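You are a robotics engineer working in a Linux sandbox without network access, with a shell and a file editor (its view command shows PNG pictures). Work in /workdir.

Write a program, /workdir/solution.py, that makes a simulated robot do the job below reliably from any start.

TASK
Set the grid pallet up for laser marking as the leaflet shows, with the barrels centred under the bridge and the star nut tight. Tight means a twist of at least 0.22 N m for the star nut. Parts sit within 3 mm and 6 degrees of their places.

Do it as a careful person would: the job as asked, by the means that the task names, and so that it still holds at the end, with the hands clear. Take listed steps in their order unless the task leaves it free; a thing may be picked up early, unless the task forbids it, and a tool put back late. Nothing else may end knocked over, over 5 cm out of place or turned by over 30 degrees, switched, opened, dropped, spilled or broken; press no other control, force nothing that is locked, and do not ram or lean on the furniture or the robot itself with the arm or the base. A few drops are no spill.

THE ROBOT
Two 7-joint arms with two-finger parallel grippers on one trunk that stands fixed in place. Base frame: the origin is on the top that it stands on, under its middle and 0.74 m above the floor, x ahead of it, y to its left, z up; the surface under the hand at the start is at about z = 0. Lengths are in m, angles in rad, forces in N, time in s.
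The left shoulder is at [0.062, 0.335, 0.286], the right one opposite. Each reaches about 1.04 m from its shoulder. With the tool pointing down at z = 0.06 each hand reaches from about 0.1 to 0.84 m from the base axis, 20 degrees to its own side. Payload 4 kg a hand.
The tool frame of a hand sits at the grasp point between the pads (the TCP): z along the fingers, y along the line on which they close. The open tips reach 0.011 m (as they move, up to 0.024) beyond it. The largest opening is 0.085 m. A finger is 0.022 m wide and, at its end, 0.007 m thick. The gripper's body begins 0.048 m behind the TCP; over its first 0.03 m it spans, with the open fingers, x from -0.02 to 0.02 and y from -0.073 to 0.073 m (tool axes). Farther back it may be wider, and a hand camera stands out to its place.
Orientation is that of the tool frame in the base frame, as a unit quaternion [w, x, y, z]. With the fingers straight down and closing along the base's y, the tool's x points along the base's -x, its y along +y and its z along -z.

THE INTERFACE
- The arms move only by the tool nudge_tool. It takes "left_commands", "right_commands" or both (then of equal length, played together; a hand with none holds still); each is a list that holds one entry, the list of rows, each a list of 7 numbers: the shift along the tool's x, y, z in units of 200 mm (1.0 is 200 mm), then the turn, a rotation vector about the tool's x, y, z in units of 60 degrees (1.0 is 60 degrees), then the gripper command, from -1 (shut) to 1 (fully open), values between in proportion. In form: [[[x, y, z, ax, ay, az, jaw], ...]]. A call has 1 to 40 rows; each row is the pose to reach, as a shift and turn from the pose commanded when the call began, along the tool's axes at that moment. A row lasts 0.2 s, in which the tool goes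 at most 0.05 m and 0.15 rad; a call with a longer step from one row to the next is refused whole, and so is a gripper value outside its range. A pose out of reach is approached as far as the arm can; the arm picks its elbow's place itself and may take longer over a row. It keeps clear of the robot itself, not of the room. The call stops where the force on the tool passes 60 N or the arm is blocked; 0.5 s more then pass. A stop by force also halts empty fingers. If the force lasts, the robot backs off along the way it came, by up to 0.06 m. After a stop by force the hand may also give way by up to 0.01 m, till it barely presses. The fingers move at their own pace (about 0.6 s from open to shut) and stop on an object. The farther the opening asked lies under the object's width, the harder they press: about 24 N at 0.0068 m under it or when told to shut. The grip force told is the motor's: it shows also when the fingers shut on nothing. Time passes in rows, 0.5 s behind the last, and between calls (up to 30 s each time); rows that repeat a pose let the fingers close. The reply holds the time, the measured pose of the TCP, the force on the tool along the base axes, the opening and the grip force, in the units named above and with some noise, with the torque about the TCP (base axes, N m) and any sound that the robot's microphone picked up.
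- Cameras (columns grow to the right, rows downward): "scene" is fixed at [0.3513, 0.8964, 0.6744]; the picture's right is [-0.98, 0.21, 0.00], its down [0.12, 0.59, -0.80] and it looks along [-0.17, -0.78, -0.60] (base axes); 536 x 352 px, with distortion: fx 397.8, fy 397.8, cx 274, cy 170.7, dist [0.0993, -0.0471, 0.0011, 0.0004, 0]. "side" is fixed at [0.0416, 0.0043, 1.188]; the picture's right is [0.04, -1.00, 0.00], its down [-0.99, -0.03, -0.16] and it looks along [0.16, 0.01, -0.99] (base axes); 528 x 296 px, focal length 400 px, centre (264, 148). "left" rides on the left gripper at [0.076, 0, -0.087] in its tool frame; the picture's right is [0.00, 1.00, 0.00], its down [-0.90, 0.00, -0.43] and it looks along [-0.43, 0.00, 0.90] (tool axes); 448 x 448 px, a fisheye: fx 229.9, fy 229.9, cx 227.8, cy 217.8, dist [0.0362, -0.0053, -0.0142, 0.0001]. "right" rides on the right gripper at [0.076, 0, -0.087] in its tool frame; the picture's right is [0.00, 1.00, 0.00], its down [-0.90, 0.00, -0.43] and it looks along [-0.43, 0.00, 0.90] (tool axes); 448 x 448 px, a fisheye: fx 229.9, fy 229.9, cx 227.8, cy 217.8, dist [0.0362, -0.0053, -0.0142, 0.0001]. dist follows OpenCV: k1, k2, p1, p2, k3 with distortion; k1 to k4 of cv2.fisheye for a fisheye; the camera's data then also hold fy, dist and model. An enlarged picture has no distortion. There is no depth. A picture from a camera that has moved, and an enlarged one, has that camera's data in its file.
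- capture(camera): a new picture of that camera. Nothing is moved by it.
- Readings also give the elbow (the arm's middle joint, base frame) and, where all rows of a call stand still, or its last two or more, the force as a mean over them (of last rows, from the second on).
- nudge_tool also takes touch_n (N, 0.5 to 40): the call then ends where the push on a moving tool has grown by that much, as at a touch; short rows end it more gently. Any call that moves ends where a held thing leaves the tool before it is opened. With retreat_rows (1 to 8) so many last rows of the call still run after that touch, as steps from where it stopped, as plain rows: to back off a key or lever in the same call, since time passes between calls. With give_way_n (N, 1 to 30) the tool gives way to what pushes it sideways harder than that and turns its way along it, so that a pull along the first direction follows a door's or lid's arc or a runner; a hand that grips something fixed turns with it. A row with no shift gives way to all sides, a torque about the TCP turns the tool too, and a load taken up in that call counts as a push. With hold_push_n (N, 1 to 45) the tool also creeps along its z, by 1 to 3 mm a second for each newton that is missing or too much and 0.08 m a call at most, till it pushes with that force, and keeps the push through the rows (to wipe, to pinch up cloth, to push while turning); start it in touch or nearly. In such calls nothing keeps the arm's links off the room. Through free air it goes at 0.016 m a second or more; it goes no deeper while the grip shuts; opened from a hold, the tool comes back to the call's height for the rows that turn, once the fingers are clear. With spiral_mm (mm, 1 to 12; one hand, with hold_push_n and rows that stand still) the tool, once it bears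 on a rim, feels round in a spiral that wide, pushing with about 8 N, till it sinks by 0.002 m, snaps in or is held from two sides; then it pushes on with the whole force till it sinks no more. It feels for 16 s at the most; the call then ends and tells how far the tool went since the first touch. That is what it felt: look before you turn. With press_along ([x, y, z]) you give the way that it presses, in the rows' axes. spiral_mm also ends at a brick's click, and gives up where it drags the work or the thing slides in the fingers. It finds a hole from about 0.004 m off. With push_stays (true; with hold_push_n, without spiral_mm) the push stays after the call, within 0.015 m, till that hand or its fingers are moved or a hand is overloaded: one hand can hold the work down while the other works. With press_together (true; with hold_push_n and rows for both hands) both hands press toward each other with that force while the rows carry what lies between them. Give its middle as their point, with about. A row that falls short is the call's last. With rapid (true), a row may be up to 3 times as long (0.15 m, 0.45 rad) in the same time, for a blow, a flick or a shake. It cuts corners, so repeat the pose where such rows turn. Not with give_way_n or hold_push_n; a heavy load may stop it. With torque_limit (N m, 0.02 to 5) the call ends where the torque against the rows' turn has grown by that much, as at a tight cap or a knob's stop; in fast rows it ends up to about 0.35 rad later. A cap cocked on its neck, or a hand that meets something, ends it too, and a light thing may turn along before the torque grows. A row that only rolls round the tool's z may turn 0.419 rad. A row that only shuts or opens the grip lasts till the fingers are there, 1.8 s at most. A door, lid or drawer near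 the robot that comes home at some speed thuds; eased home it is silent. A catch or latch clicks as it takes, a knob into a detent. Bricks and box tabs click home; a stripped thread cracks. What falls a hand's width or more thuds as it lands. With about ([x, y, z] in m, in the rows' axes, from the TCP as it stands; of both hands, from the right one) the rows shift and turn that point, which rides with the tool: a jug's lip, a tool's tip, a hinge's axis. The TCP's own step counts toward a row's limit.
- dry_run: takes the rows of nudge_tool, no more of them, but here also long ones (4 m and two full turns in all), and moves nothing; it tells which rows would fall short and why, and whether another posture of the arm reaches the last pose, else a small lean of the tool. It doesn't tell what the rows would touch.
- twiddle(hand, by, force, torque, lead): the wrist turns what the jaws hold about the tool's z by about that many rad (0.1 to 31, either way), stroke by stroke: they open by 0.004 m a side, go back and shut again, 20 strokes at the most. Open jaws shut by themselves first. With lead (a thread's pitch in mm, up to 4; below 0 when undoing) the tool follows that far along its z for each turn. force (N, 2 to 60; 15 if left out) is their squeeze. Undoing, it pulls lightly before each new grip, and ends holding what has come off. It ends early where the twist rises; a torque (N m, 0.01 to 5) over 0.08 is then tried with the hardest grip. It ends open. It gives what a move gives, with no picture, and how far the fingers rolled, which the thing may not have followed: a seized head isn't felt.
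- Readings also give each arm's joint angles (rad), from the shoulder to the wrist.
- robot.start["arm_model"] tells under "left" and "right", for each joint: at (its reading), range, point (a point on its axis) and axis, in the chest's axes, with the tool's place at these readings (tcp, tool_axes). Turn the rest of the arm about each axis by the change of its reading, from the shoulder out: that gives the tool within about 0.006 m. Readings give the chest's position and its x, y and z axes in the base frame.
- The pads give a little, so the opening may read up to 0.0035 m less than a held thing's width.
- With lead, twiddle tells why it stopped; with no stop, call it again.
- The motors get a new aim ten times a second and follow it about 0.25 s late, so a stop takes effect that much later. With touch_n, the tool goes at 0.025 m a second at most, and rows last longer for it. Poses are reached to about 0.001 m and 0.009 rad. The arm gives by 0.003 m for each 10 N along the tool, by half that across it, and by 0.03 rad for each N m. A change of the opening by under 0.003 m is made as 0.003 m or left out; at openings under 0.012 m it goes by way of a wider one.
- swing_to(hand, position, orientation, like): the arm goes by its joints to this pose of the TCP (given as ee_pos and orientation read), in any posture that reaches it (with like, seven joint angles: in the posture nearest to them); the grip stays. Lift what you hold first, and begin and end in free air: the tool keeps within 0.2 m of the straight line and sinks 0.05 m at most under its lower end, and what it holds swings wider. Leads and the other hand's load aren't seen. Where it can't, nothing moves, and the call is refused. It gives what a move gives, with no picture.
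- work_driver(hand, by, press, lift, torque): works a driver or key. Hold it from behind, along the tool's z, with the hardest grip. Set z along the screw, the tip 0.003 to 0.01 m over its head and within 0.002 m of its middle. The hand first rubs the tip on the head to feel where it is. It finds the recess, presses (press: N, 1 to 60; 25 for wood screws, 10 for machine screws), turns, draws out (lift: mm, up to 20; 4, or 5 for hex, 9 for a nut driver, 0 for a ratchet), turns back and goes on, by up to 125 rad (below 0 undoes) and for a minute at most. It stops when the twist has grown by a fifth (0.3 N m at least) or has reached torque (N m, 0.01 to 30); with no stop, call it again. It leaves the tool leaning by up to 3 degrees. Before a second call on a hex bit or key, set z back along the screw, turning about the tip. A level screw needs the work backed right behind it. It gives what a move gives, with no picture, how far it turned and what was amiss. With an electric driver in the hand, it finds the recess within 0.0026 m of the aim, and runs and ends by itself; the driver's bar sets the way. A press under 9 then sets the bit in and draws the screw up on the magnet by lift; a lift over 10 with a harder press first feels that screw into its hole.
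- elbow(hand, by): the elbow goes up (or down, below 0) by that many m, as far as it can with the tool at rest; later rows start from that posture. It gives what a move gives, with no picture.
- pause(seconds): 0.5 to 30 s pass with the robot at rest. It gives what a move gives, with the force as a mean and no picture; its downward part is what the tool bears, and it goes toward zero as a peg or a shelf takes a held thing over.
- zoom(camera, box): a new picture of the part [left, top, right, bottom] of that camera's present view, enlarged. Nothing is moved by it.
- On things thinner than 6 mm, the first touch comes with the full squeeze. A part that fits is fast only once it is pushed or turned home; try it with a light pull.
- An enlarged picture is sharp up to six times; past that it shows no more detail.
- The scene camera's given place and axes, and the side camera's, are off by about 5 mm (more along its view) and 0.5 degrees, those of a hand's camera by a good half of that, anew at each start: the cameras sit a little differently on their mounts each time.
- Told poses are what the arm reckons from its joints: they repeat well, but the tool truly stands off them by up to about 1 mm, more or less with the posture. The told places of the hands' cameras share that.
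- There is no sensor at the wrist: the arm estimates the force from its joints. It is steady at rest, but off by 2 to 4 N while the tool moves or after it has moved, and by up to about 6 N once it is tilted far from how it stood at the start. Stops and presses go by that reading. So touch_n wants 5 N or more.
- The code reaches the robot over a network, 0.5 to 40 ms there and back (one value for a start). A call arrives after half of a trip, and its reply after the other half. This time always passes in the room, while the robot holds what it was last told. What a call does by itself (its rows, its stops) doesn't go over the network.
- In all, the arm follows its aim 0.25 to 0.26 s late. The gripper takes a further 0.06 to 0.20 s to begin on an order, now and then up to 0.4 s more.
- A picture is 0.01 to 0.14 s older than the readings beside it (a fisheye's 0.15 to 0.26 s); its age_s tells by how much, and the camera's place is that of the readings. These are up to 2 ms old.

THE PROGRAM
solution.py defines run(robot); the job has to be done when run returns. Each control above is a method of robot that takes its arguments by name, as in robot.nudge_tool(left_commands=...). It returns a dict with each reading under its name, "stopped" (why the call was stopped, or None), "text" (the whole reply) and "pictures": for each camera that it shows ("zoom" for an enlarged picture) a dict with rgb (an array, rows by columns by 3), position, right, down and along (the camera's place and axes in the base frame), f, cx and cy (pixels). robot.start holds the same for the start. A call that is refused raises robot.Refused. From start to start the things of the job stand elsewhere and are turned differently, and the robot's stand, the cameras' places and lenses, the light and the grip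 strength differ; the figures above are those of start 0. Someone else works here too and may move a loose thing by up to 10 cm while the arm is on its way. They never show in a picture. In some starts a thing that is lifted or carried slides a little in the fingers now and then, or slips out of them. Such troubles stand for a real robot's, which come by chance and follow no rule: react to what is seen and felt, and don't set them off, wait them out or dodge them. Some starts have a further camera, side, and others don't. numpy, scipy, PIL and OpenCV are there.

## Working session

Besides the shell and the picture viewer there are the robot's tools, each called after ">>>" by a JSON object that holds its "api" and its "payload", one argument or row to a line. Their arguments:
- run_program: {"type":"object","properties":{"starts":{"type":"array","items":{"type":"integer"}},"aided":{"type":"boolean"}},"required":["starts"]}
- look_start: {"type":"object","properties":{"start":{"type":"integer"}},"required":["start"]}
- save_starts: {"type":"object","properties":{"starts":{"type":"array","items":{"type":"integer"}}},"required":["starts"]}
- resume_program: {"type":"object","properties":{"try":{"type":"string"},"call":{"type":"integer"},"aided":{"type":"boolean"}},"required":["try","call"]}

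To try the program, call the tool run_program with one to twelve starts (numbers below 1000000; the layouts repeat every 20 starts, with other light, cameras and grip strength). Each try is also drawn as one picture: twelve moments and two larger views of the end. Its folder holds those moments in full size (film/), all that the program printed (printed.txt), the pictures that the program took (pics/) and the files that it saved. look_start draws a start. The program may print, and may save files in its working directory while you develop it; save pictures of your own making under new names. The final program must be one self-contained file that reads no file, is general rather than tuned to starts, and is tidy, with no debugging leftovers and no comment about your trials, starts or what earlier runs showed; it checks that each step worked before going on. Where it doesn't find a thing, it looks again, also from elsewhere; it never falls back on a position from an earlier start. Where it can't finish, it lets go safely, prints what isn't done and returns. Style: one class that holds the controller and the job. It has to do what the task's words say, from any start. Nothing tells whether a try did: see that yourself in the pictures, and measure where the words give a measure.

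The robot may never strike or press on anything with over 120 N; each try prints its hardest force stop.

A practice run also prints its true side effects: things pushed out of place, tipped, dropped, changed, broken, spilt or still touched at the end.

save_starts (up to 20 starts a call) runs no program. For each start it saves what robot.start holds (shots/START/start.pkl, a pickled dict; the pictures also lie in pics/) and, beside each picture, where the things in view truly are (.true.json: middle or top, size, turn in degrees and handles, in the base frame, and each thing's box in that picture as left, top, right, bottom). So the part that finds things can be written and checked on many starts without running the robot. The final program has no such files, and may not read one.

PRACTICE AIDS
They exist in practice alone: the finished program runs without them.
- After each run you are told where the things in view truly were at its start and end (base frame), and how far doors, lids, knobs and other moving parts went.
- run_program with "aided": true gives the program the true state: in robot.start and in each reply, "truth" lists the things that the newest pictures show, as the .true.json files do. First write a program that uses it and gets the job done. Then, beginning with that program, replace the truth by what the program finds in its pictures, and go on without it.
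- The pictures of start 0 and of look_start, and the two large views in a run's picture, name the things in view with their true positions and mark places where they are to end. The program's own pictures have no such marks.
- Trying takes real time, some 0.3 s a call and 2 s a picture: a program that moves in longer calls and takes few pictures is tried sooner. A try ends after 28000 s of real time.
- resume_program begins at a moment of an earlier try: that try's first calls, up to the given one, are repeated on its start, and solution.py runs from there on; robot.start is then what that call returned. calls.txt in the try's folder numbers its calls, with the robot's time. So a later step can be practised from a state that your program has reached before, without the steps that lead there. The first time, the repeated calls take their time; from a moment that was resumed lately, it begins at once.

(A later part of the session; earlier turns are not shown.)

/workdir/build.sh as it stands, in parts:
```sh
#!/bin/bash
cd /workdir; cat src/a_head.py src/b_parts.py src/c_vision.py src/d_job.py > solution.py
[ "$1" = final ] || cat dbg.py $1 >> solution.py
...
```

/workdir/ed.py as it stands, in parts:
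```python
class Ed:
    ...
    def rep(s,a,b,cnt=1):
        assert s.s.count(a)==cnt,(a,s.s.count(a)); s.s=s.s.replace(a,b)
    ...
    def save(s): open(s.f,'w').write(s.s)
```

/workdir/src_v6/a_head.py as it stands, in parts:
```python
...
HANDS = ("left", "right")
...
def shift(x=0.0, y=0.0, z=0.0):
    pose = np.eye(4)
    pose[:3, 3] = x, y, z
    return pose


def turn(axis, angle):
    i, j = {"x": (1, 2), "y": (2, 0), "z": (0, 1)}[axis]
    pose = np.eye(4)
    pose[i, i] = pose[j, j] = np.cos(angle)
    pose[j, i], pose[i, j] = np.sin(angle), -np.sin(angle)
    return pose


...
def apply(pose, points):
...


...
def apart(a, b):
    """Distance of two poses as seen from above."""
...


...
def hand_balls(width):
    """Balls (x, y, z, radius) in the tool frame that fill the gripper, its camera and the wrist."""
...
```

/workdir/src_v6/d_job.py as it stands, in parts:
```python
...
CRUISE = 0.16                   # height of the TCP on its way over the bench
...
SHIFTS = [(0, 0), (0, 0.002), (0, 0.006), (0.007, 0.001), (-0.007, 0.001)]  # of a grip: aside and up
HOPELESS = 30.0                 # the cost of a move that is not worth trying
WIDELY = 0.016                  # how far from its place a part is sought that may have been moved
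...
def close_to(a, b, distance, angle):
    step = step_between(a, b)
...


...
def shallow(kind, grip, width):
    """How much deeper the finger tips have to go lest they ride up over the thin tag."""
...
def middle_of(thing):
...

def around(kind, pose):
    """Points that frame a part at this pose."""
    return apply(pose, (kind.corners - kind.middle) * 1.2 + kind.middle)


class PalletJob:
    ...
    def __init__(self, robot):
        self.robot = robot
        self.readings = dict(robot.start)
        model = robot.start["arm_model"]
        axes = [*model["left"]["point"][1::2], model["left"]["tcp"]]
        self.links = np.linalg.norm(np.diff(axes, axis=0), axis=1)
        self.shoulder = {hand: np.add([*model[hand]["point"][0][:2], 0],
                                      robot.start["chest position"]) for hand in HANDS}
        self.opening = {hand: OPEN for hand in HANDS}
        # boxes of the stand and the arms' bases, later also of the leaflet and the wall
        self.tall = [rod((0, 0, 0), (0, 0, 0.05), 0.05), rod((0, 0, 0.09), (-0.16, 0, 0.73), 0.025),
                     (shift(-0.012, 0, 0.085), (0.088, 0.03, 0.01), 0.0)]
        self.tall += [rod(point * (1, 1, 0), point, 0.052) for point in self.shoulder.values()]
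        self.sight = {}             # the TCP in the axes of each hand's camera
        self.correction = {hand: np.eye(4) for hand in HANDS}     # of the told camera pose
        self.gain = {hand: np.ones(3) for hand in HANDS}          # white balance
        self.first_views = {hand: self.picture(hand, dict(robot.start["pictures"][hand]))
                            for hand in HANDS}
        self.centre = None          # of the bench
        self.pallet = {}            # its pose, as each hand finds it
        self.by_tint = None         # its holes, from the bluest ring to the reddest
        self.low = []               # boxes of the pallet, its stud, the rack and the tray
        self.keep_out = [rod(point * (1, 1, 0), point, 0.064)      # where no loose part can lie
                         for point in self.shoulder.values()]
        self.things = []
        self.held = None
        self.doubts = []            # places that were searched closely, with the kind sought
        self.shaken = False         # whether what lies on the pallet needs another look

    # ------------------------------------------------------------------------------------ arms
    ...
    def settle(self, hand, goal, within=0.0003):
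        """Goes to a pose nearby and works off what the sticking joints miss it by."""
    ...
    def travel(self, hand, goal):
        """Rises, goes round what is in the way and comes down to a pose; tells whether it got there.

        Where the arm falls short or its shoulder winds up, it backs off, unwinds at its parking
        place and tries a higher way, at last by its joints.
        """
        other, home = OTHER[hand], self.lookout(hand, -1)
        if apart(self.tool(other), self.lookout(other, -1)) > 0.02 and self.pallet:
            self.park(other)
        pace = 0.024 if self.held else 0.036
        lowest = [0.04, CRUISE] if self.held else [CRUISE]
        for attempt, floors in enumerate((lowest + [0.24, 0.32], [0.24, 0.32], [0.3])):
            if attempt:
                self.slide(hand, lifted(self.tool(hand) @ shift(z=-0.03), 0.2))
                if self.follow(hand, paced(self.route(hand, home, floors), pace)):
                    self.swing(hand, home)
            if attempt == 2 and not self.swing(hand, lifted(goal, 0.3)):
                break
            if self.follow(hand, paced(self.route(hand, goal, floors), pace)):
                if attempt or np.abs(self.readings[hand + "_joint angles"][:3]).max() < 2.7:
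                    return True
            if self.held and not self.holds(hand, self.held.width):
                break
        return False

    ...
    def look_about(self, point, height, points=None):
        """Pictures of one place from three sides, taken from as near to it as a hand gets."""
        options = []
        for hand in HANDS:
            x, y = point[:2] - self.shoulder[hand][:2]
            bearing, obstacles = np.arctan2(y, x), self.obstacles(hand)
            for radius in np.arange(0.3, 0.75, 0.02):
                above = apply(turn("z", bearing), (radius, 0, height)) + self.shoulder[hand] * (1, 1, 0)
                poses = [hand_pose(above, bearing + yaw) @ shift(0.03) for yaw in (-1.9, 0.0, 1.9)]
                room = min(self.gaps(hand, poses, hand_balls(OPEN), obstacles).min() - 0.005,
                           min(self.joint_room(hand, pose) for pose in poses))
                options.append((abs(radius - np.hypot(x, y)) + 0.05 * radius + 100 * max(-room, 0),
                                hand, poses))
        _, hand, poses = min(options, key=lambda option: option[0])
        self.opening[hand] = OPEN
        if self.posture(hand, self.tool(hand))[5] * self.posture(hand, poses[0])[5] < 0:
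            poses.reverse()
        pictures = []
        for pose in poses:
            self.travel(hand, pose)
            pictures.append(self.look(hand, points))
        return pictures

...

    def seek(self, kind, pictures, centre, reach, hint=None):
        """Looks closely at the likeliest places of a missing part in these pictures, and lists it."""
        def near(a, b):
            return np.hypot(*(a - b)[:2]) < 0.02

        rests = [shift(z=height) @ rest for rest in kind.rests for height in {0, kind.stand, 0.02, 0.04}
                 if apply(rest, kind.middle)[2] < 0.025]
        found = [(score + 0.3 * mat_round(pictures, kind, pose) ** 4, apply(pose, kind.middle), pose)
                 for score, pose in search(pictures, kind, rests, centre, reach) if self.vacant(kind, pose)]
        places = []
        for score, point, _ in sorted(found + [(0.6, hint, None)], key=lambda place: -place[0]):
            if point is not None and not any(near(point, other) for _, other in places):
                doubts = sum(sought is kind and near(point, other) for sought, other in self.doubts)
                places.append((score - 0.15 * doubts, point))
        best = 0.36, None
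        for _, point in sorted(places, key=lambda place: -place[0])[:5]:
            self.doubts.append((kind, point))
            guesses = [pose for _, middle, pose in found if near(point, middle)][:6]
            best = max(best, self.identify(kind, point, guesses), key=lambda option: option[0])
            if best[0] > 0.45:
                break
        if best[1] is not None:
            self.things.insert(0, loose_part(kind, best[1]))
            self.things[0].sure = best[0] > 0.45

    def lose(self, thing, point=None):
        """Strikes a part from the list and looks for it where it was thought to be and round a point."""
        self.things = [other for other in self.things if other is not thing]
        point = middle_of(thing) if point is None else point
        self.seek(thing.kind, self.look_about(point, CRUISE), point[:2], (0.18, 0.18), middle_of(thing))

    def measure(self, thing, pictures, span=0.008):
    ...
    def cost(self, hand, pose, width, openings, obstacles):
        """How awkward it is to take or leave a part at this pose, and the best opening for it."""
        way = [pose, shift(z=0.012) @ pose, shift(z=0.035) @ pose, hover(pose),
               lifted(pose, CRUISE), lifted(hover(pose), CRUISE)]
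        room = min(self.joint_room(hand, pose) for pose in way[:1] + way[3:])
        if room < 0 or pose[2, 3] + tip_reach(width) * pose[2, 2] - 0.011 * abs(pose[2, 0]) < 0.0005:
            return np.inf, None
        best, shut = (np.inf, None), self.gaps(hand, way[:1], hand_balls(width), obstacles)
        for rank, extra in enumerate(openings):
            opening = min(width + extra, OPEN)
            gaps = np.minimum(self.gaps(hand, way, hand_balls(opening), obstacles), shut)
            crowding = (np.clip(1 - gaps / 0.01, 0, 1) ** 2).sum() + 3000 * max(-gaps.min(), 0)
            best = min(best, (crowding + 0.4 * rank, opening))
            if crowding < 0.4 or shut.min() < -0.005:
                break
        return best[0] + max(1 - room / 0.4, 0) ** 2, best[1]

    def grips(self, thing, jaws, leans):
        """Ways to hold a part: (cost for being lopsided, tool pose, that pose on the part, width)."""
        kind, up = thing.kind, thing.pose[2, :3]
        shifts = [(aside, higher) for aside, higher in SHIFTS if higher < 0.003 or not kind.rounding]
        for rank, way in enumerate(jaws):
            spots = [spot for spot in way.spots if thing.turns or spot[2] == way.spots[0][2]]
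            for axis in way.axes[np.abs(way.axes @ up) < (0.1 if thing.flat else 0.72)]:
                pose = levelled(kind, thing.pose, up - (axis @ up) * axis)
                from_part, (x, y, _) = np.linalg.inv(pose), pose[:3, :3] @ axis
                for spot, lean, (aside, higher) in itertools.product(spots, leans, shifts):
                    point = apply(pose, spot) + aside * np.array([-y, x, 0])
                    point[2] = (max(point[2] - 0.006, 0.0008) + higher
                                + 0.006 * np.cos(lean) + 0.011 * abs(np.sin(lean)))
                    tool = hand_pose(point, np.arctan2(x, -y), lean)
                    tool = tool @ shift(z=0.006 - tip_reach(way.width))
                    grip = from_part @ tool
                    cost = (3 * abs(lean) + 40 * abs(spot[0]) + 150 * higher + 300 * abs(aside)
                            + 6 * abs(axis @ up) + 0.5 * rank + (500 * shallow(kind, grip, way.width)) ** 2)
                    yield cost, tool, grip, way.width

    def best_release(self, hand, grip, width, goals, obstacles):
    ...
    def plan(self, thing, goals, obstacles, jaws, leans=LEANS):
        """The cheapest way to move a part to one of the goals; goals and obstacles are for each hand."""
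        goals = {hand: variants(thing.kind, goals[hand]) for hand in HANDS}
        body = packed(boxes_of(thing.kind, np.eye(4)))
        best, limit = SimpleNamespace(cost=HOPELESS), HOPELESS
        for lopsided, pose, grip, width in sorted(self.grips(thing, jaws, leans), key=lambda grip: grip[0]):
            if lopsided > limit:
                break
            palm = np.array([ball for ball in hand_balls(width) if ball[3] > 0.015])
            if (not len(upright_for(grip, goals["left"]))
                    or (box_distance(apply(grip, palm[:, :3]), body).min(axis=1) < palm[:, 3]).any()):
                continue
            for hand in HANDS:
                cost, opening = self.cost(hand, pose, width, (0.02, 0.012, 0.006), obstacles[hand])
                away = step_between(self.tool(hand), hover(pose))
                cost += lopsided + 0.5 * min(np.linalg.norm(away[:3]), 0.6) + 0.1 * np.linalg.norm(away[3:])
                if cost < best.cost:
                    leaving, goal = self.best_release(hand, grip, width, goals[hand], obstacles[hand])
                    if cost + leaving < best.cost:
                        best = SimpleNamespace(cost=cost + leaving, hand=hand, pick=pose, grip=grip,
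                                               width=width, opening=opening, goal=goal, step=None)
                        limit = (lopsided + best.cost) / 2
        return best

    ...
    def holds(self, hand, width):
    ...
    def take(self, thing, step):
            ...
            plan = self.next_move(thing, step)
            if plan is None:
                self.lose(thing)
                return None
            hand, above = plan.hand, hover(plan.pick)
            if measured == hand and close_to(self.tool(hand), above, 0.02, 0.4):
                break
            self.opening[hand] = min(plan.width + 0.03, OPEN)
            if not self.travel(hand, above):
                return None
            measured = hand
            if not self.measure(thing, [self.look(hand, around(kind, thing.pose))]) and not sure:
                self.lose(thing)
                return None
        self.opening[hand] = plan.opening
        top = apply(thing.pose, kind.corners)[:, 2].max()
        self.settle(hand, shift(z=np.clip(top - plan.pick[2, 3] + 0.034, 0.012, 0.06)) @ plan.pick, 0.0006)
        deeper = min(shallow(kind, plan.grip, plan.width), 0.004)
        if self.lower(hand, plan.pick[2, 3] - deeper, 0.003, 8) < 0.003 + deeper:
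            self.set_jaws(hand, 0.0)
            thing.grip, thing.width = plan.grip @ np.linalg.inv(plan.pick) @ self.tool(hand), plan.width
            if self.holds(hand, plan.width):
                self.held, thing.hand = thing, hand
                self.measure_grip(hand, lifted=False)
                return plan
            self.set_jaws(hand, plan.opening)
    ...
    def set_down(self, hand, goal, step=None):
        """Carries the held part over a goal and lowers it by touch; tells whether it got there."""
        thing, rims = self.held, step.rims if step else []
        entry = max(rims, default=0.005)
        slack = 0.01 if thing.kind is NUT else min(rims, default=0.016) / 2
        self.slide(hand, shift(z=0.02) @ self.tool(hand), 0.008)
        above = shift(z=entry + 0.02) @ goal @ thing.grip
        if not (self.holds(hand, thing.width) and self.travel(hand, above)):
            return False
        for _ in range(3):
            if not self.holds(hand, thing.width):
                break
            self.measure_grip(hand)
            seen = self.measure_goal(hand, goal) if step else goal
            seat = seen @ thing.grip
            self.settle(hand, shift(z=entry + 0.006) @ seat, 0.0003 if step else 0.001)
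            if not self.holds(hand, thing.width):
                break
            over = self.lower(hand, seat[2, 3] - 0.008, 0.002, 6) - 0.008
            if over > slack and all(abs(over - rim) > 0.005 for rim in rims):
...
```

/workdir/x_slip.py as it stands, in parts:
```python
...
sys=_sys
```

```bash
cd /workdir && cat src/c_vision.py; cat lg.sh; cat fa.py
```

```text
# -------------------------------------------------------------------------------------- vision

def project(picture, points):
    """Pixels of points of the base frame."""
    x, y, z = np.moveaxis((points - picture.pose[:3, 3]) @ picture.pose[:3, :3], -1, 0)
    if picture.fisheye is None:
        scale = picture.f / np.maximum(z, 1e-3)
    else:
        aside = np.hypot(x, y) + 1e-9
        angle = np.minimum(np.arctan2(aside, z), 1.2)
        scale = picture.f * angle * np.polyval([*picture.fisheye[::-1], 1], angle ** 2) / aside
    return np.stack([picture.cx + scale * x, picture.cy + scale * y], axis=-1)


def in_view(picture, points, margin=0.0):
    """Which points lie in the picture and not behind one of the boxes that block its view."""
    pixels = project(picture, points)
    size = np.array(picture.rgb.shape[1::-1])
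    seen = ((pixels > 3) & (pixels < size - 4)).all(axis=-1)
    if picture.fisheye is not None:
        seen &= np.linalg.norm(pixels - (picture.cx, picture.cy), axis=-1) < 0.52 * size[0]
    for pose, half, rounding in picture.blinds:
        eye = (picture.pose[:3, 3] - pose[:3, 3]) @ pose[:3, :3]
        rays = (points - picture.pose[:3, 3]) @ pose[:3, :3] + 1e-9
        half = np.add(half, rounding + margin)
        a, b = (-half - eye) / rays, (half - eye) / rays
        enter, leave = np.minimum(a, b).max(axis=-1), np.maximum(a, b).min(axis=-1)
        seen &= (enter > leave) | (enter > 1) | (leave < 0)
    return seen


def colour_at(picture, points, image=None):
    """What the picture, or an image of its size, shows at points of the base frame."""
    pixels = np.atleast_2d(project(picture, points)).astype(np.float32)
    maps = pixels if pixels.ndim == 3 else pixels[None]
    values = cv2.remap(picture.rgb if image is None else image, maps[..., 0], maps[..., 1],
                       cv2.INTER_LINEAR, borderMode=cv2.BORDER_REPLICATE)
    return values if pixels.ndim == 3 else values[0]


def colour_maps(rgb, pixel):
    """How much each pixel, of this size on the bench, looks like the mat or like a kind of thing."""
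    def ramp(value, low, high):
        return np.clip((value - low) / (high - low), 0, 1)

    r, g, b = np.moveaxis(cv2.GaussianBlur(rgb, (0, 0), 0.6), -1, 0)
    total = r + g + b + 20
    maps = {"red": ramp((r - 2 * g + b) / total, 0.1, 0.4) * ramp((r - b) / total, 0.0, 0.15),
            "blue": ramp((b - np.maximum(r, g)) / total, 0.05, 0.22),
            "yellow": ramp((np.minimum(r, 1.3 * g) - b) / total, 0.08, 0.22)}
    maps["yellow"] *= 1 - ramp((r - 2 * g + b) / total, 0.15, 0.3)
    maps["mat"] = ramp((g - r) / (g + r + 12), 0.07, 0.2) * (1 - maps["blue"])
    maps["grey"] = np.clip(1 - sum(maps.values()), 0, 1)
    on_mat = np.float32(maps["mat"] > 0.9)
    usual = np.median(g[on_mat > 0]) if on_mat.sum() > 500 else 110
    nearby = ((cv2.GaussianBlur(g * on_mat, (0, 0), 7) + 0.05 * usual)
              / (cv2.GaussianBlur(on_mat, (0, 0), 7) + 0.05))
    light = ramp(total / 3 / nearby, 0.7, 0.95)
    maps["metal"], maps["dark"] = maps["grey"] * light, maps["grey"] * (1 - light)
    scale = max(0.0011 / pixel, 1.0)
    calm = scale * ndimage.gaussian_gradient_magnitude(np.log(total), 0.9 * scale) < 0.022
    for name, colour, size in (("steel", "metal", 0.018), ("knob", "yellow", 0.04)):
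        # a small part stands out from a wide face of its own colour by its gleams and shades
        inner = ndimage.distance_transform_edt(calm & (maps[colour] > 0.5)) > 1.5 * scale
        faces = ndimage.label(inner)[0]
        wide = inner & (np.bincount(faces.ravel())[faces] > (size / pixel) ** 2)
        maps[name] = maps[colour] * (1 - cv2.dilate(np.uint8(wide), cv2.getStructuringElement(
            cv2.MORPH_ELLIPSE, (2 * int(3.5 * scale) + 1,) * 2)))
    maps["sheet"] = 1 - maps["mat"]
    return maps


def stencils(kind, pose, cell):
    """Weights over a thing's footprint and over a band around it, for cv2.filter2D."""
    size = int((np.linalg.norm(apply(pose, kind.corners)[:, :2], axis=1).max() + 0.016) / cell)
    body = np.zeros((2 * size + 1,) * 2, np.uint8)
    for solid in kind.solids:
        hull = cv2.convexHull(np.float32(apply(pose, solid)[:, :2] / cell + size))
        cv2.fillConvexPoly(body, np.int32(hull * 16), 1, shift=4)
    inside = ndimage.distance_transform_edt(body) * cell > 0.002
    outside = ndimage.distance_transform_edt(1 - body) * cell
    band = np.float32((outside > 0.003) & (outside < 0.012))
    if kind is PALLET:          # its holes count as much as its outline
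        holes = np.int32(np.round(apply(pose, HOLES)[:, :2] / cell + size))
        band[holes[:, 1], holes[:, 0]] = band.sum() / len(holes)
    if kind is LEAFLET:         # only its front edge and its two corners stand on the mat
        y, x = (np.indices(body.shape) - size) * cell
        depth = x * pose[0, 0] + y * pose[1, 0]
        band *= np.where(depth > 0, 8.0, 1.0) * (depth < 0.02)
    return np.float32(inside / inside.sum()), np.float32(band / band.sum())


def search(pictures, kind, rests, centre, reach, cell=0.002):
    """Likely places of a kind within `reach` (x, y) of a centre, as (score, pose), the best first.

    The pictures are merged into views from straight above, at the height of its top in each rest.
    """
    x, y = (middle + np.arange(-half, half, cell) for middle, half in zip(centre, reach))
    points = np.stack(np.broadcast_arrays(x, y[:, None], TOP), axis=-1)
    weights = []
    for picture in pictures:
        coarse = points[1::3, 1::3]
        distance = np.linalg.norm(coarse - picture.pose[:3, 3], axis=-1)
        weight = in_view(picture, coarse, 0.004) * (picture.pose[2, 3] / distance) ** 3 / distance
        weights.append(cv2.resize(np.float32(weight), (len(x), len(y))) ** 2)

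    def from_above(colour, height, unseen):
        level = np.dstack([points[..., :2], np.full(points.shape[:2], height)])
        return (sum(weight * colour_at(picture, level, picture.maps[colour])
                    for picture, weight in zip(pictures, weights) if weight.any())
                + 0.01 * unseen) / (sum(weights) + 0.01)

    found = []
    for rest in rests:
        corners, disc = apply(rest, kind.corners), on_end(kind, rest)
        alike = from_above(kind.colour, max(corners[:, 2].max() - (0.001 if disc else 0.004), 0), 0.3)
        period = kind.period if rest[2, 2] > 0.9 else np.pi
        count = 1 if disc else max(int(period * np.abs(corners[:, :2]).max() / 0.008), 6)
        yaws = (np.arange(count) / count - 0.5) * period
        best, best_yaw = np.full(alike.shape, -1.0), np.zeros(alike.shape)
        for yaw in np.arange(-0.4, 0.41, 0.02) if kind is LEAFLET else yaws:
            inside, band = stencils(kind, turn("z", yaw) @ rest, cell)
            score = cv2.filter2D(alike, -1, inside - band, borderType=cv2.BORDER_CONSTANT)
            best_yaw[score > best] = yaw
            best = np.maximum(best, score)
        best = cv2.GaussianBlur(best, (0, 0), 0.7)
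        peaks = (best == ndimage.maximum_filter(best, int(0.02 / cell))) & (best > 0.2)
        found += [(best[row, column], shift(x[column], y[row]) @ turn("z", best_yaw[row, column]) @ rest)
                  for row, column in np.argwhere(peaks)]
    return sorted(found, key=lambda place: -place[0])


def mat_round(pictures, kind, pose):
    """The share of a ring round a thing on which one of the pictures shows the bare mat."""
    ring = circle(np.linalg.norm(kind.half) / MM, 0) + apply(pose, kind.middle) * (1, 1, 0)
    return np.max([in_view(picture, ring) * colour_at(picture, ring, picture.maps["mat"])
                   for picture in pictures], axis=0).mean()


def skin(kind, count):
    """Points spread over a kind's surface, about its middle, and their normals."""
    hulls = [ConvexHull(solid) for solid in kind.solids]
    faces = np.vstack([hull.points[hull.simplices] for hull in hulls])
    areas = np.linalg.norm(np.cross(faces[:, 1] - faces[:, 0], faces[:, 2] - faces[:, 0]), axis=1)
    chosen = np.searchsorted(np.cumsum(areas), (np.arange(count) + 0.5) / count * areas.sum())
    points = np.einsum("pc,pci->pi", np.random.default_rng(0).dirichlet(np.ones(3), count), faces[chosen])
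    normals = np.vstack([hull.equations for hull in hulls])[chosen, :3]
    beside = np.c_[points + 0.0005 * normals, np.ones(count)]
    bare = np.all([(beside @ hull.equations.T).max(axis=1) > 0 for hull in hulls], axis=0)
    return points[bare] - kind.middle, normals[bare]


def locate(pictures, kind, centre, solid):
    """The pose of a part that has fallen near a point, and the share of its edges that was found.

    For each way that it can lie, a swarm of poses seeks the one that best fills its silhouettes
    while it rests on the bench or on the solid boxes.
    """
    size = np.linalg.norm(kind.half) + 0.02
    cell, corner = size / 30, np.array([centre[0] - size, centre[1] - size, -0.01])
    counts = 61, 61, int((0.08 + size) / cell)
    points = (corner + cell * np.moveaxis(np.indices(counts), 0, -1)).reshape(61, -1, 3)
    votes = [(in_view(picture, points) * (2 * colour_at(picture, points, picture.maps[kind.colour]) - 1))
             .reshape(counts) for picture in pictures]
    room = np.array([np.minimum(box_distance(part, solid).min(axis=1), part[:, 2])
                     for part in points]).reshape(counts)
    z = points[..., 2].reshape(counts)
    fall = z - cell - np.maximum.accumulate(np.where(room < 0.001, z, -1), axis=2)
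    room = np.where(room > 0, np.maximum(room, fall), room)      # only what is under it bears it
    rays = np.array([picture.pose[:3, 3] - centre for picture in pictures])
    rays /= np.linalg.norm(rays, axis=1, keepdims=True)
    body, normals = skin(kind, 400)

    def merit(middles, turns):
        cells = ((body @ np.swapaxes(turns, 1, 2) + middles[:, None] - corner) / cell).T
        facing = np.abs(normals @ (rays @ turns).transpose(1, 2, 0))
        filled = np.mean([share * ndimage.map_coordinates(vote, cells, order=1)
                          for share, vote in zip(facing, votes)], axis=(0, 1))
        return 2 * filled - 20 * np.abs(ndimage.map_coordinates(room, cells, order=1).min(axis=0))

    random, found = np.random.default_rng(0), []
    for rest, half_turn in itertools.product(kind.rests, (0, np.pi)):
        lever = np.abs(body @ rest[:3, :3].T).mean(axis=0)
        lever = np.r_[1, 1, 1, 2 * np.hypot(lever[[1, 0, 0]], lever[[2, 2, 1]])]
        states = random.uniform((-0.012, -0.012, 0, -0.3, -0.3, 0), (0.012, 0.012, 0.05, 0.3, 0.3, np.pi),
                                (1000, 6)) + (*centre[:2], apply(rest, kind.middle)[2], 0, 0, half_turn)
        for spread in 0.006 * 0.82 ** np.arange(14):
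            turns = Rotation.from_euler("xyz", states[:, 3:]).as_matrix() @ rest[:3, :3]
            order = np.argsort(0.05 * np.hypot(*states[:, 3:5].T) - merit(states[:, :3], turns))[:40]
            states = np.repeat(states[order], 10, axis=0)
            states[1:] += random.normal(0, spread, (399, 6)) * random.random((399, 1)) / lever
        middle, guess, tilt = shift(*states[0, :3]), np.eye(4), min(0.003 / max(kind.half), 0.15)
        guess[:3, :3] = turns[order[0]]
        pose, share = fit(pictures, kind, middle @ guess @ shift(*-kind.middle), middle,
                          (0.002, 0.002, 0.002, tilt, tilt, tilt), (0.004, 0.004, 0.004, 0.1, 0.1, 0.1))
        found.append((merit(apply(pose, [kind.middle]), pose[None, :3, :3])[0] + 0.7 * share
                      + 0.02 * (pose[2, 2] > 0.7), share, pose))
    _, share, pose = max(found, key=lambda place: place[0])
    return pose, share


def outline(picture, kind, pose):
    """Points on the edges of a thing that the picture shows, and their outward pixel normals."""
    def normals_of(pixels):
        along = np.roll(pixels, -1, axis=0) - pixels
        length = np.linalg.norm(along, axis=1) + 1e-9
        return np.c_[along[:, 1], -along[:, 0]] / length[:, None], length

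    hulls = []
    for solid in [] if kind is PALLET else kind.solids:
        pixels = project(picture, apply(pose, solid))
        hulls.append(solid[cv2.convexHull(np.float32(pixels), returnPoints=False).ravel()])
    points, normals = [np.zeros((0, 3))], [np.zeros((0, 2))]
    for index, loop in enumerate(hulls + kind.rims):
        pixels = project(picture, apply(pose, loop))
        if index >= len(hulls) and cv2.contourArea(np.float32(pixels), oriented=True) > 0:
            continue
        normal, length = normals_of(pixels)
        ends = np.r_[0, np.cumsum(length)]
        count = int(np.clip(ends[-1] / 5, 12, 200))
        place = np.interp((np.arange(count) + 0.5) / count * ends[-1], ends, np.arange(len(ends)))
        edge = place.astype(int)
        point = loop[edge] + (np.roll(loop, -1, axis=0) - loop)[edge] * (place - edge)[:, None]
        beside = project(picture, apply(pose, point)) + 1.5 * normal[edge]
        keep = in_view(picture, apply(pose, point))
        for other in hulls if index < len(hulls) else []:
            if other is not loop:
                corners = project(picture, apply(pose, other))
                keep &= np.einsum("pci,ci->pc", beside[:, None] - corners,
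                                  normals_of(corners)[0]).max(axis=1) > 0
        points.append(point[keep])
        normals.append(normal[edge][keep])
    return np.vstack(points), np.vstack(normals)


def edge_finder(picture, kind, blur):
    """A function that tells how strong the kind's edge is at pixels, across given normals."""
    if kind.coloured:
        image = 2.5 * picture.maps[kind.colour][..., None]
    elif kind is PALLET:
        image = 2 * picture.rgb / (cv2.GaussianBlur(picture.rgb, (0, 0), 25) + 15)
    else:
        image = np.log(picture.rgb + 15)
        image = image + 1.5 * (image - image.mean(axis=2, keepdims=True))
    slopes = [blur / 1.2 * ndimage.gaussian_filter(image, (blur, blur, 0), order=order)
              for order in ((0, 1, 0), (1, 0, 0))]

    def strength(pixels, normals):
        maps = np.float32(pixels)
        across = sum(cv2.remap(slope, maps[..., 0], maps[..., 1], cv2.INTER_LINEAR)
                     .reshape(*pixels.shape[:2], -1) * normals[..., axis, None]
                     for axis, slope in enumerate(slopes))
        return np.maximum(-across[..., 0], 0) if kind.coloured else np.linalg.norm(across, axis=-1)

    return strength


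def fit(pictures, kind, guess, frame, span, trust):
    """Pose of a thing from its edges, and the share of them that was found.

    The search covers `span` around the guess and `trust` is how far the thing may be expected to
    stand off it, both as shifts and turns in the axes of `frame`.
    """
    to_frame, trust = np.linalg.inv(frame) @ guess, np.array(trust, float)
    finders = [edge_finder(picture, kind, 1.2) for picture in pictures]

    def edges(step):
        """For each picture that shows enough of the outline: its index, the points and their normals."""
        pose = frame @ twist(step) @ to_frame
        seen = [(index, *outline(picture, kind, pose)) for index, picture in enumerate(pictures)]
        return [edge for edge in seen if len(edge[1]) >= 12]

    def pixels_at(steps, index, points):
        poses = frame @ twist(steps) @ to_frame
        return project(pictures[index],
                       points @ np.swapaxes(poses[:, :3, :3], 1, 2) + poses[:, None, :3, 3])

    def pull(step, index, points, normals):
        """How many pixels each point moves across its edge for a change of the step."""
        pixels = pixels_at(step + np.vstack([np.zeros(6), 1e-4 * np.eye(6)]), index, points)
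        return pixels[0], np.einsum("kpi,pi->pk", pixels[1:] - pixels[0], normals) / 1e-4

    def settle(step):
        for window in (max(stride, 6), max(0.6 * stride, 5), 4, 3, 2.5, 2.5):
            offsets, profiles, slopes = np.arange(-window, window + 0.01, 0.25), [], []
            for index, points, normals in edges(step):
                pixels, slope = pull(step, index, points, normals)
                profiles.append(finders[index](pixels[:, None] + offsets[:, None] * normals[:, None],
                                               normals[:, None]))
                slopes.append(slope)
            if not profiles:
                return 0.0, step
            profile, slope = np.vstack(profiles), np.vstack(slopes)
            peak = (profile * np.exp(-0.5 * (offsets / (1.5 * window)) ** 2)).argmax(axis=1)
            height, miss = profile[np.arange(len(peak)), peak], offsets[peak]
            weight = height ** 2 / (height ** 2 + 0.1 ** 2) * (np.abs(miss) < window)
            change = np.zeros(6)
            for _ in range(4):
                heed = weight / (1 + ((miss - slope @ change) / (0.35 * window)) ** 2) / 4
                change = np.linalg.solve(slope.T * heed @ slope + np.diag(1 / trust ** 2),
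                                         slope.T * heed @ miss - step / trust ** 2)
            step = step + change
        return np.mean(weight * np.exp(-0.5 * ((miss - slope @ change) / 1.5) ** 2)), step

    few = [(index, points[::thin], normals[::thin]) for index, points, normals in edges(np.zeros(6))
           for thin in [len(points) * len(pictures) // 120 + 1]]
    if not few:
        return guess, 0.0
    pace = np.percentile(np.abs(np.vstack([pull(np.zeros(6), *edge)[1] for edge in few])), 85, axis=0)
    for stride in np.arange(3.5, 20):       # pixels from one tried pose to the next
        counts = np.round(np.array(span) * pace / stride).astype(int)
        if np.prod(2 * counts + 1) < 12000:
            break
    steps = np.array(list(itertools.product(
        *[np.linspace(-s, s, 2 * n + 1) if n else [0.0] for s, n in zip(span, counts)])))
    seen = np.hstack([edge_finder(pictures[index], kind, stride / 2.5)(
        pixels_at(steps, index, points), normals[None]) for index, points, normals in few])
    scores = (seen / (seen + 0.1)).mean(axis=1)
    results = []
    while len(results) < 4 and scores.max() > 0:
        step = steps[scores.argmax()]
        results.append(settle(step))
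        scores[(np.abs(steps - step) * pace).max(axis=1) < 2.5 * stride] = 0
    share, step = max(results, key=lambda result: result[0], default=(0.0, np.zeros(6)))
    pose = frame @ twist(step) @ to_frame
    if len(pictures) > 1:       # views disagree by up to a millimetre, so each is judged by itself
        body = apply(pose, skin(kind, 100)[0] + kind.middle)
        span, trust = (0.0015, 0.0015, 0, 0, 0, 0), (0.001, 0.001, 0.0005, 0.01, 0.01, 0.01)
        share = np.mean([fit([picture], kind, pose, frame, span, trust)[1]
                         * min(in_view(picture, body).mean() / 0.6, 1.0) for picture in pictures])
    return pose, share


def refit(pictures, kind, pose, span, rise=0.0):
    """Pose of a part that lies within `span` of this pose, and the share of its edges that was found.

    Several views also tell its tilt and its height, which may be off by as much as `rise`.
    """
    yaw = 0 if on_end(kind, pose) else min(0.008 / max(kind.half), 0.3)
    height, tilt = (max(rise, 0.002), 0.02) if len(pictures) > 1 else (0.0002, 0.002)
    return fit(pictures, kind, pose, shift(*apply(pose, kind.middle)), (span, span, rise, 0, 0, yaw),
               (0.02, 0.02, height, tilt, tilt, yaw + 0.001))
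#!/bin/bash
# lg.sh run from to
f=$(ls /workdir/runs/$1/log.txt); awk -v a=${2:-0} -v b=${3:-99999} '$1+0>=a && $1+0<=b' $f | grep -v -E "settle|jaws|lower left| Q " | sed -E "s/ +/ /g; s/\[ /[/g; s/\{'touch_n': ([0-9]+)\}/t\1/; s/ \((left|right) hand\)//; s/ t [0-9.]+$//" | cut -c1-${4:-210}
# all views of fits: python3 fa.py run scale idx...
exec(open('fv.py').read().split("if __name__")[0])
FF=load(sys.argv[1]); s=float(sys.argv[2]); ims=[]
for i in sys.argv[3:]:
    F=FF[int(i)]
    for p in F['all']: ims.append(draw(pic_of(p),KS[F['kind']],F['P'],'%s %.2f'%(i,F['share']),s))
tile(ims,6 if s<.6 else 3)
```

```bash
cd /workdir && cat ed.py && cat > /tmp/e1.py <<'EOF'
import sys; sys.path.insert(0,'/workdir')
from ed import Ed
e=Ed('src/d_job.py')
e.rep('''HOPELESS = 30.0 ''','''KNUCKLES = [(x, 0, -0.045, 0.016) for x in (-0.006, 0.006)]                 # balls between the fingers
HOPELESS = 30.0 ''')
e.rep('''        self.shaken = False         # whether what lies on the pallet needs another look
''','''        self.tried = []             # tool poses not to be chosen again, with a distance and an angle
        self.headroom = 0.0         # the height that clears a missing part if it still stands on end
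        self.shaken = False         # whether what lies on the pallet needs another look
''')
e.rep('''        lowest = [0.04, CRUISE] if self.held else [CRUISE]''','''        lowest = [0.04, CRUISE] if self.held else [max(CRUISE, self.headroom)]''')
e.rep('''        options = []
        for hand in HANDS:
            x, y = point[:2] - self.shoulder[hand][:2]''','''        options, height = [], max(height, self.headroom)
        for hand in HANDS:
            x, y = point[:2] - self.shoulder[hand][:2]''')
e.rep('''        places = []
        for score, point, _ in sorted(found + [(0.6, hint, None)], key=lambda place: -place[0]):
            if point is not None and not any(near(point, other) for _, other in places):
''','''        if last is not None:
            found.insert(0, (0.6, apply(last, kind.middle), last))
        places = []
        for score, point, _ in sorted(found, key=lambda place: -place[0]):
            if not any(near(point, other) for _, other in places):
''')
e.rep('''centre, reach, hint=None):''','''centre, reach, last=None):''')
e.rep('''            self.things[0].sure = best[0] > 0.45
''','''            self.things[0].sure, self.headroom = best[0] > 0.45, 0.0
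''')
e.rep('''        point = middle_of(thing) if point is None else point
        self.seek(thing.kind, self.look_about(point, CRUISE), point[:2], (0.18, 0.18), middle_of(thing))
''','''        self.headroom = top_of(thing) + 0.05 if thing.turns else 0.0
        point = middle_of(thing) if point is None else point
        self.seek(thing.kind, self.look_about(point, CRUISE), point[:2], (0.18, 0.18), thing.pose)
''')
e.rep('''def around(kind, pose):''','''def top_of(thing):
    return apply(thing.pose, thing.kind.corners)[:, 2].max()


def around(kind, pose):''')
e.rep('''        top = apply(thing.pose, kind.corners)[:, 2].max()
        self.settle(hand, shift(z=np.clip(top - plan.pick[2, 3] + 0.034, 0.012, 0.06)) @ plan.pick, 0.0006)
''','''        self.tried += [(plan.pick @ turn("z", yaw), 0.004, 0.2) for yaw in (0, np.pi)]
        rise = np.clip(top_of(thing) - plan.pick[2, 3] + 0.034, 0.012, 0.06)
        self.settle(hand, shift(z=rise) @ plan.pick, 0.0006)
''')
e.rep('''            if not self.travel(hand, above):
                return None
''','''            if not self.travel(hand, above):
                self.tried.append((plan.pick, 0.04, 0.45))
                return None
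''')
e.rep('''        if not (self.holds(hand, thing.width) and self.travel(hand, above)):
            return False
''','''        if not (self.holds(hand, thing.width) and self.travel(hand, above)):
            if self.holds(hand, thing.width):
                self.tried.append((goal @ thing.grip, 0.04, 0.45))
            return False
''')
e.rep('''        return best[0] + max(1 - room / 0.4, 0) ** 2, best[1]
''','''        repeats = sum(apart(pose, other) < distance and close_to(pose, other, distance, angle)
                      for other, distance, angle in self.tried)
        return best[0] + max(1 - room / 0.4, 0) ** 2 + 4 * repeats, best[1]
''')
e.rep('''            palm = np.array([ball for ball in hand_balls(width) if ball[3] > 0.015])
''','''            palm = np.array(KNUCKLES + [ball for ball in hand_balls(width) if ball[3] > 0.015])
''')
e.rep('''                    cost = (3 * abs(lean) + 40 * abs(spot[0]) + 150 * higher + 300 * abs(aside)
                            + 6 * abs(axis @ up) + 0.5 * rank + (500 * shallow(kind, grip, way.width)) ** 2)
''','''                    cost = (3 * abs(lean) + 40 * abs(spot[0]) + 150 * higher + 300 * abs(aside)
                            + (6 + 1000 * higher) * abs(axis @ up) + 0.5 * rank
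                            + (500 * shallow(kind, grip, way.width)) ** 2)
''')
e.save()
EOF
python3 /tmp/e1.py && ./build.sh x_slip.py && cat tp2.py | head -60; cat tp.py | head -40
```

```text
class Ed:
    def __init__(s,f): s.f=f; s.s=open(f).read()
    def rep(s,a,b,cnt=1):
        assert s.s.count(a)==cnt,(a,s.s.count(a)); s.s=s.s.replace(a,b)
    def between(s,a,b,new):
        assert s.s.count(a)==1,(a,s.s.count(a))
        i=s.s.index(a); j=s.s.index(b,i); s.s=s.s[:i]+new+s.s[j:]
    def save(s): open(s.f,'w').write(s.s)
1611 solution.py
exec(open('tp.py').read().split("if __name__")[0])
def one(n):
    rng=np.random.default_rng(n); j,steps,T=world(n%20)
    cases=[(i,r) for i,s in enumerate(steps) for r in range(1,len(s.kind.rests))]+[(6,0),(7,0),(8,0),(8,0)]
    i,r=cases[n%len(cases)]
    for s in steps[:i]:
        l=[t for t in j.things if t.kind is s.kind and not t.placed]
        if l: vars(l[0]).update(vars(loose_part(s.kind,j.pallet['left']@s.place))); l[0].placed=True
    s=steps[i]; k=s.kind; l=[t for t in j.things if t.kind is k and not t.placed]
    j.things=[t for t in j.things if not l or t is not l[0]]
    B=packed(j.on_bench()+j.tall); pts=skin(k,300)[0]+k.middle
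    for _ in range(2000):
        xy=rng.uniform((-.2,-.22),(.14,.22)); on=abs(xy[0])<.085 and abs(xy[1])<.12
        P=j.pallet['left']@shift(*xy,TOP*on)@turn('z',rng.uniform(0,7))@k.rests[r]
        if box_distance(apply(P,pts),B).min()>-.0002: break
    thing=loose_part(k,P); j.things.append(thing); out='%3d %s rest %d %s'%(n,k.name[-6:],r,np.int32(xy*1e3))
    try: return out+play(j,s,thing)
    except RuntimeError as e: return out+' '+str(e)
from multiprocessing import Pool
for r in Pool(2).imap(one,range(int(sys.argv[1]),int(sys.argv[2]))): print(r)
# offline planner test on the saved layouts: python3 tp.py [layouts]
import pickle,glob,time,sys,json
exec(''.join(open('src/%s.py'%f).read() for f in('a_head','b_parts','c_vision','d_job')))
np.set_printoptions(precision=1,suppress=True,linewidth=200)
KS={k.name:k for k,_ in KIT}
def world(n):
    st=pickle.load(open('shots/%d/start.pkl'%n,'rb')); j=PalletJob(SimpleNamespace(start=st)); T=[]
    for f in glob.glob('shots/%d/pics/*.true.json'%n):
        d=json.load(open(f)); d=d['things'] if isinstance(d,dict) else d
        for t in d:
            if not any(u['name']==t['name'] and np.linalg.norm(np.subtract(u['centre'],t['centre']))<.005 for u in T): T.append(t)
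    b=max([t for t in T if t['name']=='sensor barrel'],key=lambda t:t['centre'][1])
    pal=shift(b['centre'][0]+.08,b['centre'][1]+.347); j.pallet={h:pal for h in HANDS}; x,y=pal[:2,3]; j.centre=x-.04,y
    j.tall.append((shift(x+.375,y,.5),(.02,1,.5),0.)); j.low=boxes_of(PALLET,pal)+boxes_of(TRAY,shift(x-.08,y-.313)@turn('z',np.pi/2))
    for t in T:
        if t['name']=='leaflet':
            L=shift(*t['centre'][:2])@turn('z',np.radians((t['yaw']+45)%90-45))@shift(-.0965); j.tall.append((L@turn('y',.5)@shift(z=.15),(0,.21,.15),.003))
        if t['name'] in KS:
            k=KS[t['name']]; j.things.append(loose_part(k,shift(*t['centre'][:2],k.stand)@turn('z',np.radians(t['yaw']))@k.rests[0]))
    j.by_tint=np.array([(-.06,.06,.02),(-.06,-.02,.02),(.02,.02,.02),(.02,-.1,.02)])
    return j,j.steps(),T
def play(j,step,thing,n=6):
    out=''
    for step.tries in range(1,n+1):
        t=time.process_time(); p=j.next_move(thing,step); t=time.process_time()-t
        if p is None: return out+" NOPLAN"
        out+=' %s%s:%.1f'%('' if p.step else 'D',p.hand[0],p.cost)+(' l%.2f>%.2f'%(lean_of(p.pick),lean_of(p.goal@p.grip)) if abs(lean_of(p.pick))>.01 else '')+('(%ds)'%t if t>2 else '')
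        vars(thing).update(vars(loose_part(thing.kind,p.goal)))
        if p.step: thing.placed=True; break
    else: out+=" LOOP"
    return out
def one(n):
    j,steps,T=world(n); out='%2d'%n
    for s in steps:
        l=[t for t in j.things if t.kind is s.kind and not t.placed]
        out+=' |'+s.kind.name.split()[-1][:2]+(play(j,s,l[0]) if l else ' ?')
    return out
if __name__=='__main__':
    from multiprocessing import Pool
    for r in Pool(2).imap(one,[int(a) for a in sys.argv[1:]] or range(20)): print(r)
```

```bash
cd /workdir && cat > /tmp/e2.py <<'EOF'
import sys; sys.path.insert(0,'/workdir')
from ed import Ed
e=Ed('src/d_job.py')
e.rep('''        if last is not None:
            found.insert(0, (0.6, apply(last, kind.middle), last))
        places = []
        for score, point, _ in sorted(found, key=lambda place: -place[0]):
            if not any(near(point, other) for _, other in places):
''','''        places = []
        for score, point, _ in sorted(found + [(0.6, hint, None)], key=lambda place: -place[0]):
            if point is not None and not any(near(point, other) for _, other in places):
''')
e.rep('''centre, reach, last=None):''','''centre, reach, hint=None):''')
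e.rep('''(0.18, 0.18), thing.pose)''','''(0.18, 0.18), middle_of(thing))''')
e.save()
EOF
python3 /tmp/e2.py && ./build.sh x_slip.py && (time python3 tp2.py 0 64) 2>&1 | cut -c1-150
```

```text
1609 solution.py
  0 ng pin rest 1 [  16 -101] Dl:4.5 l0.70>-0.87 l:0.4
  1 ng pin rest 1 [-25 198] Dl:4.6 l0.70>-0.87 r:0.5
  2 ng pin rest 1 [-111  -88] Dl:5.6 l0.60>-0.97 l:0.5
  3 ng pin rest 1 [-170 -115] Dl:4.0 l0.60>-0.97 l:0.6
  4  block rest 1 [-172   47] Dr:5.8 l0.60>-0.97 r:1.1
  5  block rest 2 [  30 -193] Dl:3.6 l-0.60>0.97 Dl:6.6 l0.60>-0.97 l:1.0
  6  block rest 3 [-72 214] Dl:4.5 l0.79>-0.78 Dl:7.1 l0.97>-0.60 l:1.6
  7 e nest rest 1 [-123  -87] Dl:5.9 l-0.79>0.78(2s) l:0.7
  8 e nest rest 2 [-88 214] Dr:3.6 l-0.60>0.97 Dr:1.2(12s) Dr:5.7 l-0.79>0.78(2s) r:0.7
  9 e nest rest 3 [-198  145] Dr:3.4 l-0.60>0.97 Dr:1.2(11s) Dr:5.8 l-0.79>0.78(2s) r:0.7
 10 barrel rest 1 [ 125 -128] Dr:5.9 l0.60>-0.97(21s) r:3.2 l0.25>0.25(3s)
 11 barrel rest 1 [-156    0] Dl:5.7 l-0.79>0.78(19s) l:3.4 l-0.12>-0.12
 12 bridge rest 1 [-114  196] Dr:4.4 l0.60>-0.97 r:0.7
 13 bridge rest 2 [ 94 156] Dr:4.9 l-0.60>0.97 Dr:5.4 l0.60>-0.97 r:0.7
 14 bridge rest 3 [ 82 -61] Dl:4.0(7s) Dr:3.3 l-0.60>0.97 Dl:4.1 l-0.79>0.78 l:0.9
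 15 ar nut rest 1 [-184   31] Dr:8.3 l0.70>-0.87(5s) r:0.3
 16 ar nut rest 2 [ 97 155] Dl:4.4 l0.60>-0.97 Dl:4.3 l0.60>-0.97 l:0.3
 17 nk tag rest 0 [-194 -108] l:3.3
 18 barrel rest 0 [-171  206] r:3.3 l0.12>0.12
 19 barrel rest 0 [-57 187] l:3.3 l0.25>0.25(3s)
 20 barrel rest 0 [-166  213] r:3.5 l0.12>0.12(2s)
 21 ng pin rest 1 [65 46] Dr:4.4 l0.60>-0.97 r:0.5
 22 ng pin rest 1 [ 22 -17] Dl:6.4 l-0.79>0.78 l:0.5
 23 ng pin rest 1 [35 62] Dl:4.5 l-0.70>0.87 r:0.5
 24 ng pin rest 1 [-27  28] Dl:4.6 l0.70>-0.87(2s) l:0.4
 25  block rest 1 [-145 -219] Dr:6.1 l0.60>-0.97 r:1.1
 26  block rest 2 [-118   50] Dr:4.6 l0.60>-0.97 Dr:1.6(13s) Dr:6.7 l0.60>-0.97 r:1.1
 27  block rest 3 [-196 -132] Dr:4.2 l0.60>-0.97 Dl:7.0 l0.97>-0.60 l:1.1
 28 e nest rest 1 [ 89 169] Dr:6.5 l-0.70>0.87 r:0.7
 29 e nest rest 2 [-182    2] Dl:3.8 l-0.60>0.97 Dl:7.7 l0.70>-0.87 l:1.3
 30 e nest rest 3 [60 48] Dr:4.6 l-0.70>0.87(2s) Dr:1.1(11s) Dr:6.6 l0.60>-0.97 r:0.6
 31 barrel rest 1 [ 107 -190] Dr:5.7 l0.70>-0.87(16s) r:3.1 l0.25>0.25
 32 barrel rest 1 [-145   31] Dl:6.0 l-0.87>0.70(28s) l:3.3 l0.25>0.25(3s)
 33 bridge rest 1 [-113   39] Dr:7.1 l0.60>-0.97 r:0.6
 34 bridge rest 2 [-198  163] Dl:4.8 l0.60>-0.97 Dl:4.8 l0.79>-0.78 r:0.8
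 35 bridge rest 3 [-45 179] Dr:3.3 l-0.70>0.87 Dl:5.6 l0.97>-0.60 l:1.1
 36 ar nut rest 1 [-138  -44] Dr:1.0(8s) Dl:5.3 l0.79>-0.78 r:0.4
 37 ar nut rest 2 [39 71] Dr:4.4 l0.60>-0.97 Dr:0.8(4s) Dl:4.8 l-0.79>0.78 r:0.3
 38 nk tag rest 0 [ -34 -110] l:6.9 l0.25>0.25(4s)
 39 barrel rest 0 [-148 -119] l:3.2 l0.25>0.25(2s)
 40 barrel rest 0 [48 85] l:3.5 l-0.25>-0.25(4s)
 41 barrel rest 0 [ 81 153] r:3.3 l0.25>0.25(2s)
 42 ng pin rest 1 [ 63 -26] Dl:1.3(13s) Dl:3.5 l-0.70>0.87 l:0.8
 43 ng pin rest 1 [  21 -200] Dl:3.4 l0.60>-0.97 l:0.5
 44 ng pin rest 1 [-158 -106] Dl:3.7 l0.60>-0.97 l:0.5
 45 ng pin rest 1 [-5 12] Dr:5.1 l-0.79>0.78 r:0.5
 46  block rest 1 [ 107 -186] Dr:5.7 l-0.79>0.78(2s) r:1.1
 47  block rest 2 [ 52 111] Dr:3.8 l-0.60>0.97 Dr:6.7 l0.60>-0.97 r:1.1
 48  block rest 3 [36 67] Dr:3.4 l-0.60>0.97 Dl:2.9 l0.60>0.60(13s) Dr:6.2 l0.70>-0.87 r:1.0
 49 e nest rest 1 [12 68] Dl:6.8 l-0.70>0.87 l:1.3
 50 e nest rest 2 [-177   24] Dr:3.5 l-0.60>0.97 Dr:1.1(12s) Dr:6.6 l0.60>-0.97 r:0.6
 51 e nest rest 3 [-124  125] Dr:5.0 l0.60>-0.97 Dl:1.0(14s) Dl:6.4 l0.60>-0.97 l:0.8
 52 barrel rest 1 [-197   22] Dl:6.1 l-0.87>0.70(23s) l:3.3 l0.25>0.25(3s)
 53 barrel rest 1 [-196   96] Dr:5.9 l-0.79>0.78(21s) r:3.4 l0.12>0.12(2s)
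 54 bridge rest 1 [-124    8] Dl:4.1 l-0.97>0.60 l:0.6
 55 bridge rest 2 [ 39 196] Dr:3.9 l0.60>-0.97 Dl:5.0 l0.79>-0.78 l:1.1
 56 bridge rest 3 [  46 -212] Dl:3.3 l-0.60>0.97 Dr:5.8 l0.79>-0.78 l:0.6
 57 ar nut rest 1 [-54  99] Dr:6.2 l0.70>-0.87 r:0.3
 58 ar nut rest 2 [-94 167] Dr:5.2 l0.70>-0.87 Dr:0.8(4s) Dl:4.7 l-0.79>0.78 r:0.3
 59 nk tag rest 0 [-198  207] r:2.5
 60 barrel rest 0 [129 216] r:3.3 l0.25>0.25
 61 barrel rest 0 [-72 119] r:3.3 l0.25>0.25(4s)
 62 barrel rest 0 [  7 109] r:3.6 l0.25>0.25(4s)
 63 ng pin rest 1 [ -9 216] Dr:4.5 l-0.70>0.87 r:0.5

real	3m19.479s
user	6m33.227s
sys	0m0.777s
```

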